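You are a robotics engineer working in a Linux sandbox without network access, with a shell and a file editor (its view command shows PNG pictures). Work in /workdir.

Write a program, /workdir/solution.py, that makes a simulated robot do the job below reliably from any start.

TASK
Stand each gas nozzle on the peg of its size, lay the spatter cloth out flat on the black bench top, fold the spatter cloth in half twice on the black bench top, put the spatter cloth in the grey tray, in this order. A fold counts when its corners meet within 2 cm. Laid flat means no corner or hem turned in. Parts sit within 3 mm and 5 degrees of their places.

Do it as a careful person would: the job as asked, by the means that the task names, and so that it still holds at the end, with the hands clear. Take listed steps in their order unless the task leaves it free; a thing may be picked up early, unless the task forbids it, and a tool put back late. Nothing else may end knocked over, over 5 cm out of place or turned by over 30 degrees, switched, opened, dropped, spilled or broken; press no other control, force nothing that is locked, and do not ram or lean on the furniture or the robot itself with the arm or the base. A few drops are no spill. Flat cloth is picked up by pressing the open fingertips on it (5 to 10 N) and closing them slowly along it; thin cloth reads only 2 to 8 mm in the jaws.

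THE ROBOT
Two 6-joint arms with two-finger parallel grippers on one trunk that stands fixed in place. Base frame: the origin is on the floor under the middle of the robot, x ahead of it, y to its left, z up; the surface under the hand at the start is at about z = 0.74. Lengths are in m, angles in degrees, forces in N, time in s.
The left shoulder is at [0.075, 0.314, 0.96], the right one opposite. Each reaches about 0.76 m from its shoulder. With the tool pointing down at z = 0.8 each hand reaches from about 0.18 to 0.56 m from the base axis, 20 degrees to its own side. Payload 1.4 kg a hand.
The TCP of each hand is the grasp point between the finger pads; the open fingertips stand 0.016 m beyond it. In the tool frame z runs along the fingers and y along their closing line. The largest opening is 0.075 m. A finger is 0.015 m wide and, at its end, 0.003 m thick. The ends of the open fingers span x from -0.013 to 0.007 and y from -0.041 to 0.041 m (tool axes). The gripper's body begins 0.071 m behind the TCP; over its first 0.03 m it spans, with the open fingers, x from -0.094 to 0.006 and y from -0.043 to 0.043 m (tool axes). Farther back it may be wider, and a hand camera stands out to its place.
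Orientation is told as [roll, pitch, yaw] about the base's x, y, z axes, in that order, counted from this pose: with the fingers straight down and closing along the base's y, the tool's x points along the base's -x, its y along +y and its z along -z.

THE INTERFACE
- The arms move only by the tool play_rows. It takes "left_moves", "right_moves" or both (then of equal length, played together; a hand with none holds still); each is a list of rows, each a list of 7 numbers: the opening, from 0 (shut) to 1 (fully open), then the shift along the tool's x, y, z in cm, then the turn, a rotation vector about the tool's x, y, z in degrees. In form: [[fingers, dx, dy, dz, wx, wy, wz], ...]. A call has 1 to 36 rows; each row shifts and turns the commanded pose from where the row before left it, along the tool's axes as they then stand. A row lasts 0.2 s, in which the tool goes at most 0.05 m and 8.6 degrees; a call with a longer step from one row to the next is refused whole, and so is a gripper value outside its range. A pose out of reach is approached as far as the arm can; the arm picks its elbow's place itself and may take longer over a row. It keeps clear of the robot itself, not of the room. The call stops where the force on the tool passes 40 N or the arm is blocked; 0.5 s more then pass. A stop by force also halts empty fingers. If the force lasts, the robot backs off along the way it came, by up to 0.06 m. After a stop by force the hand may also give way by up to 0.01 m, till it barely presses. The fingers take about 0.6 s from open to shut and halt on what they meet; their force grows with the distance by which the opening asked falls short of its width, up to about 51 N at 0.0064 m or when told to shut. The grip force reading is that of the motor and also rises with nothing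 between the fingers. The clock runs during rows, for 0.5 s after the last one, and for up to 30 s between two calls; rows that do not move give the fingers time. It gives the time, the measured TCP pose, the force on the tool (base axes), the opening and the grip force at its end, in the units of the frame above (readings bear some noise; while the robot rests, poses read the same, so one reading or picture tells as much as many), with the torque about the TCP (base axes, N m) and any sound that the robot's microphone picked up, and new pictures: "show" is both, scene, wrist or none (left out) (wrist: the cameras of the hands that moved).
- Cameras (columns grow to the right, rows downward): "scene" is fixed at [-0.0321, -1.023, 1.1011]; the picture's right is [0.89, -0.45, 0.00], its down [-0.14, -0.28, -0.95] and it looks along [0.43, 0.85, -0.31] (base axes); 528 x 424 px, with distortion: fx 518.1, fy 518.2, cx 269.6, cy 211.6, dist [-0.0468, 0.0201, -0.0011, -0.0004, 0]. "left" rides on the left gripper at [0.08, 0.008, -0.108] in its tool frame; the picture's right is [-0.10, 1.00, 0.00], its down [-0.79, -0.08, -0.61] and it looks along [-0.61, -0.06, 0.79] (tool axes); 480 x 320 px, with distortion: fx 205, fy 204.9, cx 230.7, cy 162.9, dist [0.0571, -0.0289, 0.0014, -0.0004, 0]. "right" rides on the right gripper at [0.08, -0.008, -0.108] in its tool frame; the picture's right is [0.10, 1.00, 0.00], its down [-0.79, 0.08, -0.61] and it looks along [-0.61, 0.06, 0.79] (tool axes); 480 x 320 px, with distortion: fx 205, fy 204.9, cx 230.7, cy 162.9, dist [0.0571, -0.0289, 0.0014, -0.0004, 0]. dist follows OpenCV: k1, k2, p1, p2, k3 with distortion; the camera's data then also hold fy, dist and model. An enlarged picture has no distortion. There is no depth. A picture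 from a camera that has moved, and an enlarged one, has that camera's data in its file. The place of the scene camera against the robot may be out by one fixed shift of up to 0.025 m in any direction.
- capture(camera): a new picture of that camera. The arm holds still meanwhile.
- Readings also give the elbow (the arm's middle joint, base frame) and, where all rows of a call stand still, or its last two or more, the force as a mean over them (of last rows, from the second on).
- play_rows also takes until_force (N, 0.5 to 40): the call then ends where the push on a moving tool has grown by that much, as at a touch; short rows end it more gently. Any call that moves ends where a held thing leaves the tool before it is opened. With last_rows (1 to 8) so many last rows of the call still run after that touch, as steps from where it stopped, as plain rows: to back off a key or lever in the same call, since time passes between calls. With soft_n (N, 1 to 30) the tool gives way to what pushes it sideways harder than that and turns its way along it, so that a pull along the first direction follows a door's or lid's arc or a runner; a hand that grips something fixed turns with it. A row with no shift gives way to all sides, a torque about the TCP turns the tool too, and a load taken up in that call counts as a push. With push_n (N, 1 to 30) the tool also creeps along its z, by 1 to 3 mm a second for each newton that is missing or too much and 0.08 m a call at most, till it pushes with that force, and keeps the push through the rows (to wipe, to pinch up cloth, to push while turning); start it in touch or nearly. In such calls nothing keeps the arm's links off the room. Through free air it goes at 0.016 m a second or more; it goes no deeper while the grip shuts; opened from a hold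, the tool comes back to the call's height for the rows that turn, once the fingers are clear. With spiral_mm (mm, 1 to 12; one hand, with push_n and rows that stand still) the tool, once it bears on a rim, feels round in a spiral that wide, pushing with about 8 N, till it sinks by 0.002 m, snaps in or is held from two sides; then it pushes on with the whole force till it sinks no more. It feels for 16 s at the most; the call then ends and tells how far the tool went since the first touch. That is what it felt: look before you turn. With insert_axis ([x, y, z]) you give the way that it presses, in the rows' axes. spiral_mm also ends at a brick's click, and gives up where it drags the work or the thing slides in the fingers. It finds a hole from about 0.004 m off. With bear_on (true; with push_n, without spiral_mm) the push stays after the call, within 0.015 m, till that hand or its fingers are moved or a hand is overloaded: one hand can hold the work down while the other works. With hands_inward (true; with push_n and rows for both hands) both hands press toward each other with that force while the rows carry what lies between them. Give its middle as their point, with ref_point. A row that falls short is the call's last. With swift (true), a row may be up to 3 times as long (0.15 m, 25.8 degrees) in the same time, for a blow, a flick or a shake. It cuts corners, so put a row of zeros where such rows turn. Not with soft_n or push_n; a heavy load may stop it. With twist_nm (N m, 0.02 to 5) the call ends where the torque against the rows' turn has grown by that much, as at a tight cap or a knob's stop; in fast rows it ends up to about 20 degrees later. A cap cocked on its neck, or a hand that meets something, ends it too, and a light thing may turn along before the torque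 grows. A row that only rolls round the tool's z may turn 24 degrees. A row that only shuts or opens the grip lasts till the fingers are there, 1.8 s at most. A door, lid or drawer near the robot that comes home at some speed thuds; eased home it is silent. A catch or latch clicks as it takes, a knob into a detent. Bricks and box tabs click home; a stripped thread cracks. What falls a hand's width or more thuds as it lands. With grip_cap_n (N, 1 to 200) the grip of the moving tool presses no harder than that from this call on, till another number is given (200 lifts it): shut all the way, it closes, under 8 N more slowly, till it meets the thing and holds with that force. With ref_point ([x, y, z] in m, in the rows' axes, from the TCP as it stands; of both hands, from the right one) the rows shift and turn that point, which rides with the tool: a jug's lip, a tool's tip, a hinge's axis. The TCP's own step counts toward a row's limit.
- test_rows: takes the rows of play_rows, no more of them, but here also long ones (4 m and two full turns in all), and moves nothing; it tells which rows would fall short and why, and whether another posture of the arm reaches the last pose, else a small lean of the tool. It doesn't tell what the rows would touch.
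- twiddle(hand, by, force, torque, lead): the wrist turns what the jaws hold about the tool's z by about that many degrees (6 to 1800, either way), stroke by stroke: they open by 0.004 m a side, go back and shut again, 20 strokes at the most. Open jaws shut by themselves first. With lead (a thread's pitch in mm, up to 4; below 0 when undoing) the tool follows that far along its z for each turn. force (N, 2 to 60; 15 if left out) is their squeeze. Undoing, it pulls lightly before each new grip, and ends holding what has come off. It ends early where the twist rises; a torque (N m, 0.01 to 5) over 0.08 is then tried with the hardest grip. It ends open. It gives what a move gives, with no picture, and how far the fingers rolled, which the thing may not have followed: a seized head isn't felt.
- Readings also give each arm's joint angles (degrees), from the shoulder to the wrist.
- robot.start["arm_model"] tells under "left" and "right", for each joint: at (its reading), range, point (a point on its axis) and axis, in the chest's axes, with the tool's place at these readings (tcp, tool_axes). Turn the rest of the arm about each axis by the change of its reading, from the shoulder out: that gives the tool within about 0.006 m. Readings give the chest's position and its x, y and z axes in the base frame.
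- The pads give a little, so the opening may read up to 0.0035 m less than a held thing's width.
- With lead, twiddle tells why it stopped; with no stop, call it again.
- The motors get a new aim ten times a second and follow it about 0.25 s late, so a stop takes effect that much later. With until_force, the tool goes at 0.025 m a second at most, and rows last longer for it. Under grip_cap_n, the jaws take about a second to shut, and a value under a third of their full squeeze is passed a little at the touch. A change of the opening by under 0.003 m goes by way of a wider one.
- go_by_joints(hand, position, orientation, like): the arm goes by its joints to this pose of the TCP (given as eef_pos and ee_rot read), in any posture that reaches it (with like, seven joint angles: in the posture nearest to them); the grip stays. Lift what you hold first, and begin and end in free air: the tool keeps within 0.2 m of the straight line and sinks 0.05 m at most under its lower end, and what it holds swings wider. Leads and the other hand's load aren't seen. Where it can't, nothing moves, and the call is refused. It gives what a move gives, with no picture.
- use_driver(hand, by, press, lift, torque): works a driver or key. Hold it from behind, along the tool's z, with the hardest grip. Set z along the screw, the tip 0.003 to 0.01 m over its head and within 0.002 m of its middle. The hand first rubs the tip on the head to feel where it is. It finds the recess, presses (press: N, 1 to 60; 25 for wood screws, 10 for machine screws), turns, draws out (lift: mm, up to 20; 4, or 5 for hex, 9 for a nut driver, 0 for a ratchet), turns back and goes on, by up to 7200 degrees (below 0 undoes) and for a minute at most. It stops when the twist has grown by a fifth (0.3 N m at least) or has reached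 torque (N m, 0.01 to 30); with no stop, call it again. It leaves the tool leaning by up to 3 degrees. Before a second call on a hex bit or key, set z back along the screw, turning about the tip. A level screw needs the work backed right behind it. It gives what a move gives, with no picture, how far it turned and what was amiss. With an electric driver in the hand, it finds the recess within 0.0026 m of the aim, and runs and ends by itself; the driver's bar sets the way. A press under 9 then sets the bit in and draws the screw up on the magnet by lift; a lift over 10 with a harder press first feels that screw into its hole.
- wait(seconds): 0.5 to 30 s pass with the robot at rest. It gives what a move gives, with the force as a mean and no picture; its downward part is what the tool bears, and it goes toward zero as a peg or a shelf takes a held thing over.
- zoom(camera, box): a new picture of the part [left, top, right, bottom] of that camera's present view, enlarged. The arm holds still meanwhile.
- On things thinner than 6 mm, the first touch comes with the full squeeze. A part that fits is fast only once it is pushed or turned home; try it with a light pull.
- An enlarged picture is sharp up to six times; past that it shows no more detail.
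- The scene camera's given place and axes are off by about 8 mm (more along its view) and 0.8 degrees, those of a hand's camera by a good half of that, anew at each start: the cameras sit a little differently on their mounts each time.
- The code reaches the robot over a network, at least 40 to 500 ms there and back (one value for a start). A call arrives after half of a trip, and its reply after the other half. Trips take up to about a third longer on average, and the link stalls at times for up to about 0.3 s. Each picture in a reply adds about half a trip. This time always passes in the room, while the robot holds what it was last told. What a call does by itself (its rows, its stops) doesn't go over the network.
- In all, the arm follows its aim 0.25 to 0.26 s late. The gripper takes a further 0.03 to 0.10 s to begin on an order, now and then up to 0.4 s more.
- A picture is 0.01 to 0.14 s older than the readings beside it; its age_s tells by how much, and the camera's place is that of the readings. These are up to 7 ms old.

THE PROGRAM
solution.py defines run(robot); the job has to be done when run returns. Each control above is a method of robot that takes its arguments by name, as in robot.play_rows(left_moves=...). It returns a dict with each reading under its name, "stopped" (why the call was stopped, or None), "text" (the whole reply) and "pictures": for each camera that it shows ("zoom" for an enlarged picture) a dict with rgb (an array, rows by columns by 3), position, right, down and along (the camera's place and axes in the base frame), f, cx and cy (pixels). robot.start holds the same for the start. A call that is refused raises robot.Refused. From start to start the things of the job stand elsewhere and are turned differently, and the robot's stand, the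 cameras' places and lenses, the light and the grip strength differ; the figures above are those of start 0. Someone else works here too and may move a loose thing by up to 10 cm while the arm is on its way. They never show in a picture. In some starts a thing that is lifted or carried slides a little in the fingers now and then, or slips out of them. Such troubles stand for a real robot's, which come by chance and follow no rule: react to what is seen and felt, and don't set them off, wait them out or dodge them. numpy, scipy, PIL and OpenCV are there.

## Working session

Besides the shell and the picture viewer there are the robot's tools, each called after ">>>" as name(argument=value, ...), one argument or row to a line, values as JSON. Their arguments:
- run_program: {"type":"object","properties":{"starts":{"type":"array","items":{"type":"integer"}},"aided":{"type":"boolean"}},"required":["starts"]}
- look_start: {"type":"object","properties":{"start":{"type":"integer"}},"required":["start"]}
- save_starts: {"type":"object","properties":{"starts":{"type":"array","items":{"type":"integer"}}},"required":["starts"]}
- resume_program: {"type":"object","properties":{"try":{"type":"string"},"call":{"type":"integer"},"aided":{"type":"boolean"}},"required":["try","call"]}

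Start 0 reads:
time_s: 0.0
left_eef_pos: [0.2314, 0.5005, 0.9628]
left_ee_rot: [0.6, 0.2, 0.1]
left_ft_force: [-0.2, 0.4, 0.2]
left_moment: [-0.01, -0.01, -0.01]
left_gripper_width: 0.0751
left_finger_force: 0.0
left_joint angles: [-42.7, 4.7, 0.0, 103.7, 71.3, 90.6, -42.5]
left_elbow: [0.0909, 0.328, 1.223]
right_eef_pos: [0.3216, -0.0908, 0.9645]
right_ee_rot: [-0.2, -0.3, 0.2]
right_ft_force: [0.2, -0.5, 0.6]
right_moment: [-0.07, -0.01, 0.01]
right_gripper_width: 0.0751
right_finger_force: 0.1
right_joint angles: [34.6, 21.7, 0.0, 82.1, 76.1, 90.4, 34.4]
right_elbow: [0.1568, -0.2329, 1.205]
chest position: [-0.0, -0.0001, 0.9599]
chest axes: [[1.0, -0.0004, 0.0], [0.0004, 1.0, 0.0], [0.0, 0.0, 1.0]]
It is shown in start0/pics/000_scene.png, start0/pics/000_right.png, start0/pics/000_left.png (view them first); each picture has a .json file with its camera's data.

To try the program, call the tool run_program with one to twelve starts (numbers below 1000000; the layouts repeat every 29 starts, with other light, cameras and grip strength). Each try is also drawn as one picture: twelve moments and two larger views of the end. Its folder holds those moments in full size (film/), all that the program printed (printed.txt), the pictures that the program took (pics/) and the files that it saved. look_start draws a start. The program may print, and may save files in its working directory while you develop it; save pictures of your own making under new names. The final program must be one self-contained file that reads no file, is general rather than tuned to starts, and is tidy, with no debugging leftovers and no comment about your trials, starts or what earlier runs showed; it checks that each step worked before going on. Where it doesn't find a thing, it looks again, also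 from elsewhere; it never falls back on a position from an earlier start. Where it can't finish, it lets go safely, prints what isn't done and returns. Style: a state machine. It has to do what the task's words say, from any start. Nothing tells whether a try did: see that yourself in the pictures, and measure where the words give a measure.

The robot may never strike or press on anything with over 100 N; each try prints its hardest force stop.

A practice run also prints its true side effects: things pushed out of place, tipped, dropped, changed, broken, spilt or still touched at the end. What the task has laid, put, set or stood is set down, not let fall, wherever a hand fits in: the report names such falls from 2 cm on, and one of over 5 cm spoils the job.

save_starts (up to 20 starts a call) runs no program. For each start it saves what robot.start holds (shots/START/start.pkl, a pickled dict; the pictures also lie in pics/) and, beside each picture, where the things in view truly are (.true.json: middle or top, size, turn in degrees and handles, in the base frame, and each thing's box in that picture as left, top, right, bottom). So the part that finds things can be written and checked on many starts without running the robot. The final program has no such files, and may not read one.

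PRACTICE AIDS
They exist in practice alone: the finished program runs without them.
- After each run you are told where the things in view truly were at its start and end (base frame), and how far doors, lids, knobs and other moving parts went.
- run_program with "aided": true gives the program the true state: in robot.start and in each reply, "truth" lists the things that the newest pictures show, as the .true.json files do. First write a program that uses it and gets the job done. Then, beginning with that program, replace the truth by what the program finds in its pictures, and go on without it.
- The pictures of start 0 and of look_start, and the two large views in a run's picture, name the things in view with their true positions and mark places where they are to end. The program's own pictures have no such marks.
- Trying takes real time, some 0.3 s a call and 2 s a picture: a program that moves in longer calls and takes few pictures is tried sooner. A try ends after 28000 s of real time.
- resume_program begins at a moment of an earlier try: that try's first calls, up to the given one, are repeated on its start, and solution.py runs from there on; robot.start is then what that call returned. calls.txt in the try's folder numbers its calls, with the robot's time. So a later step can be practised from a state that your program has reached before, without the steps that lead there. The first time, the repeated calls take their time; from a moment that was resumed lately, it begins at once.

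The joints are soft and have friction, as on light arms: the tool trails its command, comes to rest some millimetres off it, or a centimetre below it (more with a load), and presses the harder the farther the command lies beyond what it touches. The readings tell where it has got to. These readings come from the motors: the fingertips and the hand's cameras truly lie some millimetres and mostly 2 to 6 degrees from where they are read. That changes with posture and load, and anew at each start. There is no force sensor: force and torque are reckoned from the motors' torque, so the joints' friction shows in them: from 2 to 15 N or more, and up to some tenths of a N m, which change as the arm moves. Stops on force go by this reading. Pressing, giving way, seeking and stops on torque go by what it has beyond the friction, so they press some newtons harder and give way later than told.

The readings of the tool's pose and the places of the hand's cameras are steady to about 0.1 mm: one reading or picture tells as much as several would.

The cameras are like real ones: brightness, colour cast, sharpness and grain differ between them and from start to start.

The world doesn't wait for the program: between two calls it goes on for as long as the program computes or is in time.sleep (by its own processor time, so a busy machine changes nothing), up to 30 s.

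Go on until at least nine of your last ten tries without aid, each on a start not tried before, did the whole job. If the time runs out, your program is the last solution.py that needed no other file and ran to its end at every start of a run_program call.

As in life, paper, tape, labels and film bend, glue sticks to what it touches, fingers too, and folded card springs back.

```bash
cd /workdir; ls -laR . | head -50; cat start0/pics/*.json; nproc; free -g; python3 -c "import cv2, scipy, numpy; print(cv2.__version__, scipy.__version__, numpy.__version__)"
```

```text
.:
total 16
drwxr-xr-x  4 agent agent 4096 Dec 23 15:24 .
drwxr-xr-x 22 root  root  4096 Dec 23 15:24 ..
drwxr-xr-x  2 agent agent 4096 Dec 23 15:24 pics
drwxr-xr-x  3 agent agent 4096 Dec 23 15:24 start0

./pics:
total 8
drwxr-xr-x 2 agent agent 4096 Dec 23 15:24 .
drwxr-xr-x 4 agent agent 4096 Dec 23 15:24 ..

./start0:
total 12
drwxr-xr-x 3 agent agent 4096 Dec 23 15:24 .
drwxr-xr-x 4 agent agent 4096 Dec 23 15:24 ..
drwxr-xr-x 2 agent agent 4096 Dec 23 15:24 pics

./start0/pics:
total 756
drwxr-xr-x 2 agent agent   4096 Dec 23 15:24 .
drwxr-xr-x 3 agent agent   4096 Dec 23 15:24 ..
-rw-r--r-- 1 agent agent    278 Jan  1  1970 000_left.json
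-rw-r--r-- 1 agent agent 201271 Jan  1  1970 000_left.png
-rw-r--r-- 1 agent agent    276 Jan  1  1970 000_right.json
-rw-r--r-- 1 agent agent 190523 Jan  1  1970 000_right.png
-rw-r--r-- 1 agent agent    277 Jan  1  1970 000_scene.json
-rw-r--r-- 1 agent agent 353521 Jan  1  1970 000_scene.png
{"position": [0.1518, 0.5068, 1.0713], "right": [0.0941, 0.9955, 0.0114], "down": [0.7895, -0.0815, 0.6084], "along": [0.6066, -0.0483, -0.7936], "f": 205.0, "cx": 230.7, "cy": 162.9, "fy": 204.9, "dist": [0.0571, -0.0289, 0.0014, -0.0004, 0], "model": "radial", "age_s": 0.024}{"position": [0.2405, -0.0984, 1.0724], "right": [-0.1013, 0.9948, -0.0044], "down": [0.7836, 0.0826, 0.6157], "along": [0.613, 0.059, -0.788], "f": 205.0, "cx": 230.7, "cy": 162.9, "fy": 204.9, "dist": [0.0571, -0.0289, 0.0014, -0.0004, 0], "model": "radial", "age_s": 0.042}{"position": [-0.0321, -1.023, 1.1011], "right": [0.894, -0.448, 0.0], "down": [-0.1403, -0.2799, -0.9497], "along": [0.4255, 0.8491, -0.3131], "f": 518.1, "cx": 269.6, "cy": 211.6, "fy": 518.2, "dist": [-0.0468, 0.0201, -0.0011, -0.0004, 0], "model": "radial", "age_s": 0.045}2
               total        used        free      shared  buff/cache   available
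Mem:               3           0           3           0           0           3
Swap:              0           0           0
4.12.0 1.16.1 2.3.5
```

View /workdir/start0/pics/000_scene.png

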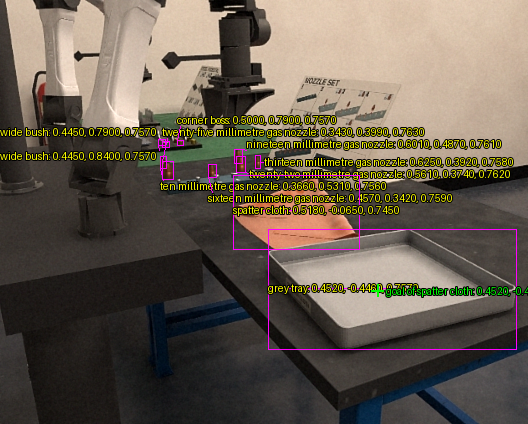

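View /workdir/start0/pics/000_right.png

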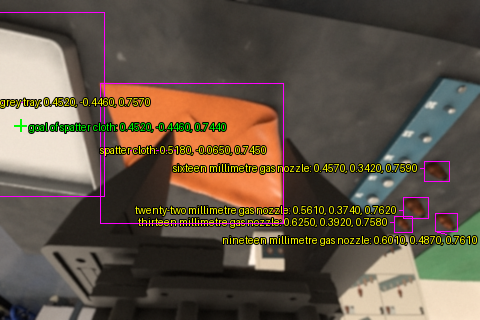

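View /workdir/start0/pics/000_left.png

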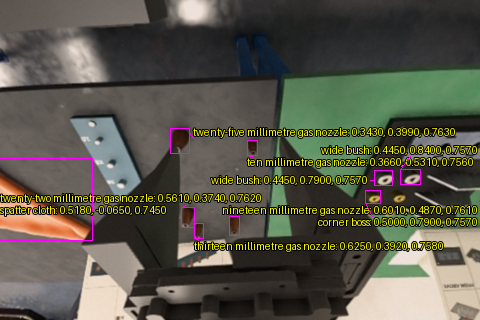

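>>> save_starts(
  starts=[0,1,2,3,4,5,6,7,8,9,10,11],
)

```text
shots/0: start.pkl, pics/000_scene.true.json, pics/000_right.true.json, pics/000_left.true.json
shots/1: start.pkl, pics/000_scene.true.json, pics/000_right.true.json, pics/000_left.true.json
shots/2: start.pkl, pics/000_scene.true.json, pics/000_right.true.json, pics/000_left.true.json
shots/3: start.pkl, pics/000_scene.true.json, pics/000_right.true.json, pics/000_left.true.json
shots/4: start.pkl, pics/000_scene.true.json, pics/000_right.true.json, pics/000_left.true.json
shots/5: start.pkl, pics/000_scene.true.json, pics/000_right.true.json, pics/000_left.true.json
shots/6: start.pkl, pics/000_scene.true.json, pics/000_right.true.json, pics/000_left.true.json
shots/7: start.pkl, pics/000_scene.true.json, pics/000_right.true.json, pics/000_left.true.json
shots/8: start.pkl, pics/000_scene.true.json, pics/000_right.true.json, pics/000_left.true.json
shots/9: start.pkl, pics/000_scene.true.json, pics/000_right.true.json, pics/000_left.true.json
shots/10: start.pkl, pics/000_scene.true.json, pics/000_right.true.json, pics/000_left.true.json
shots/11: start.pkl, pics/000_scene.true.json, pics/000_right.true.json, pics/000_left.true.json
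```

>>> look_start(
  start=1,
)

```text
time_s: 0.0
left_eef_pos: [0.2081, 0.5042, 1.0124]
left_ee_rot: [0.7, 0.2, 0.2]
left_ft_force: [0.1, -0.5, 0.0]
left_moment: [0.01, 0.03, 0.04]
left_gripper_width: 0.0749
left_finger_force: 0.1
left_joint angles: [-46.5, 1.8, 0.0, 95.4, 82.4, 90.6, -46.2]
left_elbow: [0.08, 0.3209, 1.2238]
right_eef_pos: [0.2736, -0.011, 0.9646]
right_ee_rot: [0.1, -0.4, 0.0]
right_ft_force: [-1.0, -1.0, -0.1]
right_moment: [-0.01, 0.01, 0.02]
right_gripper_width: 0.0749
right_finger_force: 0.0
right_joint angles: [48.4, 25.5, 0.0, 76.7, 77.4, 90.2, 48.3]
right_elbow: [0.1492, -0.2002, 1.198]
chest position: [-0.0, 0.0002, 0.9601]
chest axes: [[1.0, -0.0004, 0.0], [0.0004, 1.0, 0.0], [0.0, 0.0, 1.0]]
pictures: runs/002_start1/pics/000_scene.png, runs/002_start1/pics/000_right.png, runs/002_start1/pics/000_left.png
```

```bash
cd /workdir; ls shots/0 shots/0/pics; python3 - <<'E'
import pickle,json
s=pickle.load(open('shots/0/start.pkl','rb'))
for k,v in s.items():
    if k=='pictures':
        for c,p in v.items(): print(c,{a:(b.shape if hasattr(b,'shape') else b) for a,b in p.items()})
    else: print(k,repr(v))
for c in ['scene','left','right']:
    print(c); 
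    t=json.load(open(f'shots/0/pics/000_{c}.true.json'))
    if isinstance(t,list):
        for x in t: print(x)
    else: print(t)
E
```

```text
shots/0:
pics
start.pkl

shots/0/pics:
000_left.json
000_left.png
000_left.true.json
000_right.json
000_right.png
000_right.true.json
000_scene.json
000_scene.png
000_scene.true.json
stopped None
text 'time_s: 0.0\nleft_eef_pos: [0.2314, 0.5005, 0.9628]\nleft_ee_rot: [0.6, 0.2, 0.1]\nleft_ft_force: [-0.2, 0.4, 0.2]\nleft_moment: [-0.01, -0.01, -0.01]\nleft_gripper_width: 0.0751\nleft_finger_force: 0.0\nleft_joint angles: [-42.7, 4.7, 0.0, 103.7, 71.3, 90.6, -42.5]\nleft_elbow: [0.0909, 0.328, 1.223]\nright_eef_pos: [0.3216, -0.0908, 0.9645]\nright_ee_rot: [-0.2, -0.3, 0.2]\nright_ft_force: [0.2, -0.5, 0.6]\nright_moment: [-0.07, -0.01, 0.01]\nright_gripper_width: 0.0751\nright_finger_force: 0.1\nright_joint angles: [34.6, 21.7, 0.0, 82.1, 76.1, 90.4, 34.4]\nright_elbow: [0.1568, -0.2329, 1.205]\nchest position: [-0.0, -0.0001, 0.9599]\nchest axes: [[1.0, -0.0004, 0.0], [0.0004, 1.0, 0.0], [0.0, 0.0, 1.0]]'
time_s 0.0
left_eef_pos [0.2314, 0.5005, 0.9628]
left_ee_rot [0.6, 0.2, 0.1]
left_ft_force [-0.2, 0.4, 0.2]
left_moment [-0.01, -0.01, -0.01]
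left_gripper_width 0.0751
left_finger_force 0.0
left_joint angles [-42.7, 4.7, 0.0, 103.7, 71.3, 90.6, -42.5]
left_elbow [0.0909, 0.328, 1.223]
right_eef_pos [0.3216, -0.0908, 0.9645]
right_ee_rot [-0.2, -0.3, 0.2]
right_ft_force [0.2, -0.5, 0.6]
right_moment [-0.07, -0.01, 0.01]
right_gripper_width 0.0751
right_finger_force 0.1
right_joint angles [34.6, 21.7, 0.0, 82.1, 76.1, 90.4, 34.4]
right_elbow [0.1568, -0.2329, 1.205]
chest position [-0.0, -0.0001, 0.9599]
chest axes [[1.0, -0.0004, 0.0], [0.0004, 1.0, 0.0], [0.0, 0.0, 1.0]]
scene {'position': (3,), 'right': (3,), 'down': (3,), 'along': (3,), 'f': 518.1, 'cx': 269.6, 'cy': 211.6, 'fy': 518.2, 'dist': (5,), 'model': 'radial', 'age_s': 0.045, 'rgb': (424, 528, 3)}
right {'position': (3,), 'right': (3,), 'down': (3,), 'along': (3,), 'f': 205.0, 'cx': 230.7, 'cy': 162.9, 'fy': 204.9, 'dist': (5,), 'model': 'radial', 'age_s': 0.042, 'rgb': (320, 480, 3)}
left {'position': (3,), 'right': (3,), 'down': (3,), 'along': (3,), 'f': 205.0, 'cx': 230.7, 'cy': 162.9, 'fy': 204.9, 'dist': (5,), 'model': 'radial', 'age_s': 0.024, 'rgb': (320, 480, 3)}
arm_model {'left': {'at': [-42.68, 4.65, 0.0, 103.71, 71.32, 90.58, -42.52], 'range': [[-148.0, 173.0], [-88.0, 118.0], [0.0, 0.0], [2.0, 175.0], [-88.0, 88.0], [2.0, 178.0], [-118.0, 118.0]], 'point': [[0.06, 0.3, -0.0409], [0.0747, 0.3135, 0.0], [0.0747, 0.3135, 0.0], [0.0905, 0.3281, 0.2631], [0.2753, 0.4985, 0.2429], [0.3046, 0.5256, 0.1691], [0.2755, 0.4992, 0.1336]], 'axis': [[0.0, 0.0, -1.0], [-0.6779, 0.7351, 0.0], [0.0, 0.0, 0.0], [-0.6779, 0.7351, 0.0], [-0.6779, 0.7351, 0.0], [0.7351, 0.6779, 0.0054], [0.0029, -0.0111, 0.9999]], 'slides': [False, False, False, False, False, False, False], 'tcp': [0.2311, 0.5005, 0.0027], 'tool_axes': [[-1.0, -0.0028, 0.0029], [-0.0028, 0.9999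, 0.0111], [-0.0029, 0.0111, -0.9999]]}, 'right': {'at': [34.57, 21.72, 0.0, 82.08, 76.07, 90.38, 34.37], 'range': [[-148.0, 173.0], [-88.0, 118.0], [0.0, 0.0], [2.0, 175.0], [-88.0, 88.0], [2.0, 178.0], [-118.0, 118.0]], 'point': [[0.06, -0.3, -0.0409], [0.0765, -0.2886, 0.0], [0.0765, -0.2886, 0.0], [0.1569, -0.2332, 0.2453], [0.3646, -0.09, 0.2451], [0.3973, -0.0675, 0.1712], [0.3649, -0.0901, 0.1358]], 'axis': [[0.0, 0.0, 1.0], [-0.5675, 0.8234, 0.0], [0.0, 0.0, 0.0], [-0.5675, 0.8234, 0.0], [-0.5675, 0.8234, 0.0], [-0.8234, -0.5675, -0.0024], [0.0057, -0.0041, -1.0]], 'slides': [False, False, False, False, False, False, False], 'tcp': [0.3217, -0.0908, 0.0046], 'tool_axes': [[-1.0, -0.0036, -0.0057], [-0.0035, 1.0, -0.0041], [0.0057, -0.0041, -1.0]]}}
scene
{'time_s': 0.0, 'things': [{'name': 'ten millimetre gas nozzle', 'centre': [0.366, 0.531, 0.756], 'size': [0.017, 0.017, 0.033], 'yaw': -15.0, 'tilt': 0, 'foot_top_z': [0.74, 0.773], 'box': [160, 156, 166, 168]}, {'name': 'thirteen millimetre gas nozzle', 'centre': [0.625, 0.392, 0.758], 'size': [0.02, 0.02, 0.036], 'yaw': -105.0, 'tilt': 0, 'foot_top_z': [0.74, 0.776], 'box': [255, 155, 260, 168]}, {'name': 'sixteen millimetre gas nozzle', 'centre': [0.457, 0.342, 0.759], 'size': [0.023, 0.023, 0.038], 'yaw': 96.0, 'tilt': 0, 'foot_top_z': [0.74, 0.778], 'box': [208, 164, 216, 177]}, {'name': 'nineteen millimetre gas nozzle', 'centre': [0.601, 0.487, 0.761], 'size': [0.026, 0.026, 0.041], 'yaw': 48.0, 'tilt': 0, 'foot_top_z': [0.74, 0.781], 'box': [234, 149, 242, 163]}, {'name': 'twenty-two millimetre gas nozzle', 'centre': [0.561, 0.374, 0.762], 'size': [0.029, 0.029, 0.044], 'yaw': -52.0, 'tilt': 0, 'foot_top_z': [0.74, 0.784], 'box': [236, 156, 245, 172]}, {'name': 'twenty-five millimetre gas nozzle', 'centre':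 [0.343, 0.399, 0.763], 'size': [0.032, 0.032, 0.046], 'yaw': 165.0, 'tilt': 0, 'foot_top_z': [0.74, 0.786], 'box': [162, 161, 173, 179]}, {'name': 'spatter cloth', 'centre': [0.518, -0.065, 0.745], 'corners': [[0.53, -0.271, 0.746], [0.694, 0.148, 0.765], [0.67, 0.147, 0.752], [0.379, -0.282, 0.741]], 'top_z': 0.768, 'own_corners': [[0.482, -0.095, 0.744], [0.379, -0.282, 0.741], [0.405, -0.151, 0.742], [0.694, 0.148, 0.765]], 'lies_open': 0.52, 'box': [233, 175, 359, 249]}, {'name': 'black bench top', 'top': [0.6, -0.03, 0.74], 'size': [1.18, 0.68], 'yaw': -90.0}, {'name': 'grey tray', 'top': [0.452, -0.446, 0.744], 'size': [0.254, 0.274], 'yaw': -95.0}, {'name': 'wide bush', 'centre': [0.445, 0.79, 0.757], 'size': [0.025, 0.025, 0.025], 'yaw': -90.0, 'tilt': 0, 'foot_top_z': [0.745, 0.77], 'box': [162, 141, 169, 147]}, {'name': 'grey tray', 'centre': [0.452, -0.446, 0.757], 'size': [0.27, 0.29, 0.035], 'yaw': -95.0, 'tilt': 0, 'foot_top_z': [0.74, 0.775], 'box': [268, 229, 516, 349]}, {'name': 'corner boss', 'centre': [0.5, 0.79, 0.757], 'size': [0.02, 0.02, 0.025], 'yaw': -90.0, 'tilt': 0, 'foot_top_z': [0.745, 0.77], 'box': [177, 140, 183, 145]}, {'name': 'wide bush', 'centre': [0.445, 0.84, 0.757], 'size': [0.025, 0.025, 0.025], 'yaw': -90.0, 'tilt': 0, 'foot_top_z': [0.745, 0.77], 'box': [158, 139, 165, 145]}]}
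left
{'time_s': 0.0, 'things': [{'name': 'ten millimetre gas nozzle', 'centre': [0.366, 0.531, 0.756], 'size': [0.017, 0.017, 0.033], 'yaw': -15.0, 'tilt': 0, 'foot_top_z': [0.74, 0.773], 'box': [247, 140, 257, 155]}, {'name': 'thirteen millimetre gas nozzle', 'centre': [0.625, 0.392, 0.758], 'size': [0.02, 0.02, 0.036], 'yaw': -105.0, 'tilt': 0, 'foot_top_z': [0.74, 0.776], 'box': [194, 223, 203, 238]}, {'name': 'sixteen millimetre gas nozzle', 'centre': [0.457, 0.342, 0.759], 'size': [0.023, 0.023, 0.038], 'yaw': 96.0, 'tilt': 0, 'foot_top_z': [0.74, 0.778]}, {'name': 'nineteen millimetre gas nozzle', 'centre': [0.601, 0.487, 0.761], 'size': [0.026, 0.026, 0.041], 'yaw': 48.0, 'tilt': 0, 'foot_top_z': [0.74, 0.781], 'box': [229, 216, 239, 235]}, {'name': 'twenty-two millimetre gas nozzle', 'centre': [0.561, 0.374, 0.762], 'size': [0.029, 0.029, 0.044], 'yaw': -52.0, 'tilt': 0, 'foot_top_z': [0.74, 0.784], 'box': [181, 207, 194, 227]}, {'name': 'twenty-five millimetre gas nozzle', 'centre': [0.343, 0.399, 0.763], 'size': [0.032, 0.032, 0.046], 'yaw': 165.0, 'tilt': 0, 'foot_top_z': [0.74, 0.786], 'box': [170, 128, 189, 153]}, {'name': 'spatter cloth', 'centre': [0.518, -0.065, 0.745], 'corners': [[0.53, -0.271, 0.746], [0.694, 0.148, 0.765], [0.67, 0.147, 0.752], [0.379, -0.282, 0.741]], 'top_z': 0.768, 'own_corners': [[0.482, -0.095, 0.744], [0.379, -0.282, 0.741], [0.405, -0.151, 0.742], [0.694, 0.148, 0.765]], 'lies_open': 0.52, 'box': [-32, 158, 92, 240]}, {'name': 'black bench top', 'top': [0.6, -0.03, 0.74], 'size': [1.18, 0.68], 'yaw': -90.0}, {'name': 'grey tray', 'top': [0.452, -0.446, 0.744], 'size': [0.254, 0.274], 'yaw': -95.0}, {'name': 'wide bush', 'centre': [0.445, 0.79, 0.757], 'size': [0.025, 0.025, 0.025], 'yaw': -90.0, 'tilt': 0, 'foot_top_z': [0.745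, 0.77], 'box': [374, 170, 392, 185]}, {'name': 'grey tray', 'centre': [0.452, -0.446, 0.757], 'size': [0.27, 0.29, 0.035], 'yaw': -95.0, 'tilt': 0, 'foot_top_z': [0.74, 0.775]}, {'name': 'corner boss', 'centre': [0.5, 0.79, 0.757], 'size': [0.02, 0.02, 0.025], 'yaw': -90.0, 'tilt': 0, 'foot_top_z': [0.745, 0.77], 'box': [365, 190, 380, 203]}, {'name': 'wide bush', 'centre': [0.445, 0.84, 0.757], 'size': [0.025, 0.025, 0.025], 'yaw': -90.0, 'tilt': 0, 'foot_top_z': [0.745, 0.77], 'box': [400, 169, 420, 184]}]}
right
{'time_s': 0.0, 'things': [{'name': 'ten millimetre gas nozzle', 'centre': [0.366, 0.531, 0.756], 'size': [0.017, 0.017, 0.033], 'yaw': -15.0, 'tilt': 0, 'foot_top_z': [0.74, 0.773]}, {'name': 'thirteen millimetre gas nozzle', 'centre': [0.625, 0.392, 0.758], 'size': [0.02, 0.02, 0.036], 'yaw': -105.0, 'tilt': 0, 'foot_top_z': [0.74, 0.776], 'box': [394, 216, 412, 232]}, {'name': 'sixteen millimetre gas nozzle', 'centre': [0.457, 0.342, 0.759], 'size': [0.023, 0.023, 0.038], 'yaw': 96.0, 'tilt': 0, 'foot_top_z': [0.74, 0.778], 'box': [424, 161, 449, 181]}, {'name': 'nineteen millimetre gas nozzle', 'centre': [0.601, 0.487, 0.761], 'size': [0.026, 0.026, 0.041], 'yaw': 48.0, 'tilt': 0, 'foot_top_z': [0.74, 0.781], 'box': [435, 213, 457, 231]}, {'name': 'twenty-two millimetre gas nozzle', 'centre': [0.561, 0.374, 0.762], 'size': [0.029, 0.029, 0.044], 'yaw': -52.0, 'tilt': 0, 'foot_top_z': [0.74, 0.784], 'box': [403, 197, 428, 218]}, {'name': 'twenty-five millimetre gas nozzle', 'centre': [0.343, 0.399, 0.763], 'size': [0.032, 0.032, 0.046], 'yaw': 165.0, 'tilt': 0, 'foot_top_z': [0.74, 0.786]}, {'name': 'spatter cloth', 'centre': [0.518, -0.065, 0.745], 'corners': [[0.53, -0.271, 0.746], [0.694, 0.148, 0.765], [0.67, 0.147, 0.752], [0.379, -0.282, 0.741]], 'top_z':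 0.768, 'own_corners': [[0.482, -0.095, 0.744], [0.379, -0.282, 0.741], [0.405, -0.151, 0.742], [0.694, 0.148, 0.765]], 'lies_open': 0.52, 'box': [100, 83, 283, 223]}, {'name': 'black bench top', 'top': [0.6, -0.03, 0.74], 'size': [1.18, 0.68], 'yaw': -90.0}, {'name': 'grey tray', 'top': [0.452, -0.446, 0.744], 'size': [0.254, 0.274], 'yaw': -95.0}, {'name': 'wide bush', 'centre': [0.445, 0.79, 0.757], 'size': [0.025, 0.025, 0.025], 'yaw': -90.0, 'tilt': 0, 'foot_top_z': [0.745, 0.77]}, {'name': 'grey tray', 'centre': [0.452, -0.446, 0.757], 'size': [0.27, 0.29, 0.035], 'yaw': -95.0, 'tilt': 0, 'foot_top_z': [0.74, 0.775], 'box': [-32, 12, 104, 196]}, {'name': 'corner boss', 'centre': [0.5, 0.79, 0.757], 'size': [0.02, 0.02, 0.025], 'yaw': -90.0, 'tilt': 0, 'foot_top_z': [0.745, 0.77]}, {'name': 'wide bush', 'centre': [0.445, 0.84, 0.757], 'size': [0.025, 0.025, 0.025], 'yaw': -90.0, 'tilt': 0, 'foot_top_z': [0.745, 0.77]}]}
```

View /workdir/runs/002_start1/pics/000_scene.png

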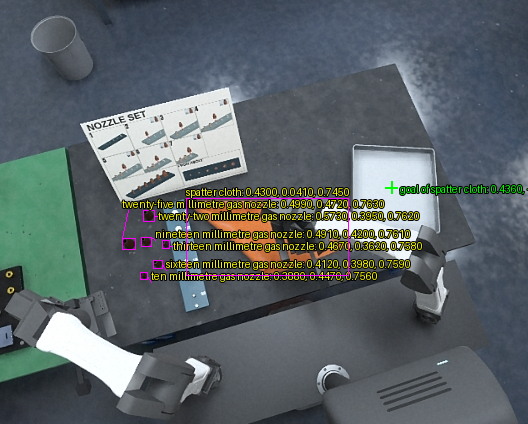

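>>> save_starts(
  starts=[12,13,14,15,16,17,18,19,20,21,22,23,24,25,26,27,28],
)

```text
shots/12: start.pkl, pics/000_scene.true.json, pics/000_right.true.json, pics/000_left.true.json
shots/13: start.pkl, pics/000_scene.true.json, pics/000_right.true.json, pics/000_left.true.json
shots/14: start.pkl, pics/000_scene.true.json, pics/000_right.true.json, pics/000_left.true.json
shots/15: start.pkl, pics/000_scene.true.json, pics/000_right.true.json, pics/000_left.true.json
shots/16: start.pkl, pics/000_scene.true.json, pics/000_right.true.json, pics/000_left.true.json
shots/17: start.pkl, pics/000_scene.true.json, pics/000_right.true.json, pics/000_left.true.json
shots/18: start.pkl, pics/000_scene.true.json, pics/000_right.true.json, pics/000_left.true.json
shots/19: start.pkl, pics/000_scene.true.json, pics/000_right.true.json, pics/000_left.true.json
shots/20: start.pkl, pics/000_scene.true.json, pics/000_right.true.json, pics/000_left.true.json
shots/21: start.pkl, pics/000_scene.true.json, pics/000_right.true.json, pics/000_left.true.json
shots/22: start.pkl, pics/000_scene.true.json, pics/000_right.true.json, pics/000_left.true.json
shots/23: start.pkl, pics/000_scene.true.json, pics/000_right.true.json, pics/000_left.true.json
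shots/24: start.pkl, pics/000_scene.true.json, pics/000_right.true.json, pics/000_left.true.json
shots/25: start.pkl, pics/000_scene.true.json, pics/000_right.true.json, pics/000_left.true.json
shots/26: start.pkl, pics/000_scene.true.json, pics/000_right.true.json, pics/000_left.true.json
shots/27: start.pkl, pics/000_scene.true.json, pics/000_right.true.json, pics/000_left.true.json
shots/28: start.pkl, pics/000_scene.true.json, pics/000_right.true.json, pics/000_left.true.json
```

```bash
cd /workdir; mkdir -p dev view; cat > dev/mont.py <<'E'
import pickle,sys,numpy as np,cv2
def load(i): return pickle.load(open(f'/workdir/shots/{i}/start.pkl','rb'))
def mont(ims,cols,path,scale=1):
    h=max(i.shape[0] for i in ims); w=max(i.shape[1] for i in ims)
    rows=(len(ims)+cols-1)//cols
    M=np.zeros((rows*h,cols*w,3),np.uint8)
    for k,i in enumerate(ims):
        if i.ndim==2: i=np.dstack([i]*3)
        M[k//cols*h:k//cols*h+i.shape[0],k%cols*w:k%cols*w+i.shape[1]]=i
    if scale!=1: M=cv2.resize(M,None,fx=scale,fy=scale,interpolation=cv2.INTER_AREA if scale<1 else cv2.INTER_CUBIC)
    cv2.imwrite(path,M[...,::-1])
def label(im,t,col=(255,255,0)):
    im=np.ascontiguousarray(im).copy(); cv2.putText(im,str(t),(5,20),0,0.7,col,2); return im
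if __name__=='__main__':
    for a,(lo,hi) in enumerate([(0,12),(12,24)]):
        mont([label(load(i)['pictures']['scene']['rgb'],i) for i in range(lo,hi)],4,f'/workdir/view/scenes{a}.png',0.9)
E
python3 dev/mont.py
```

```text
(no output)
```

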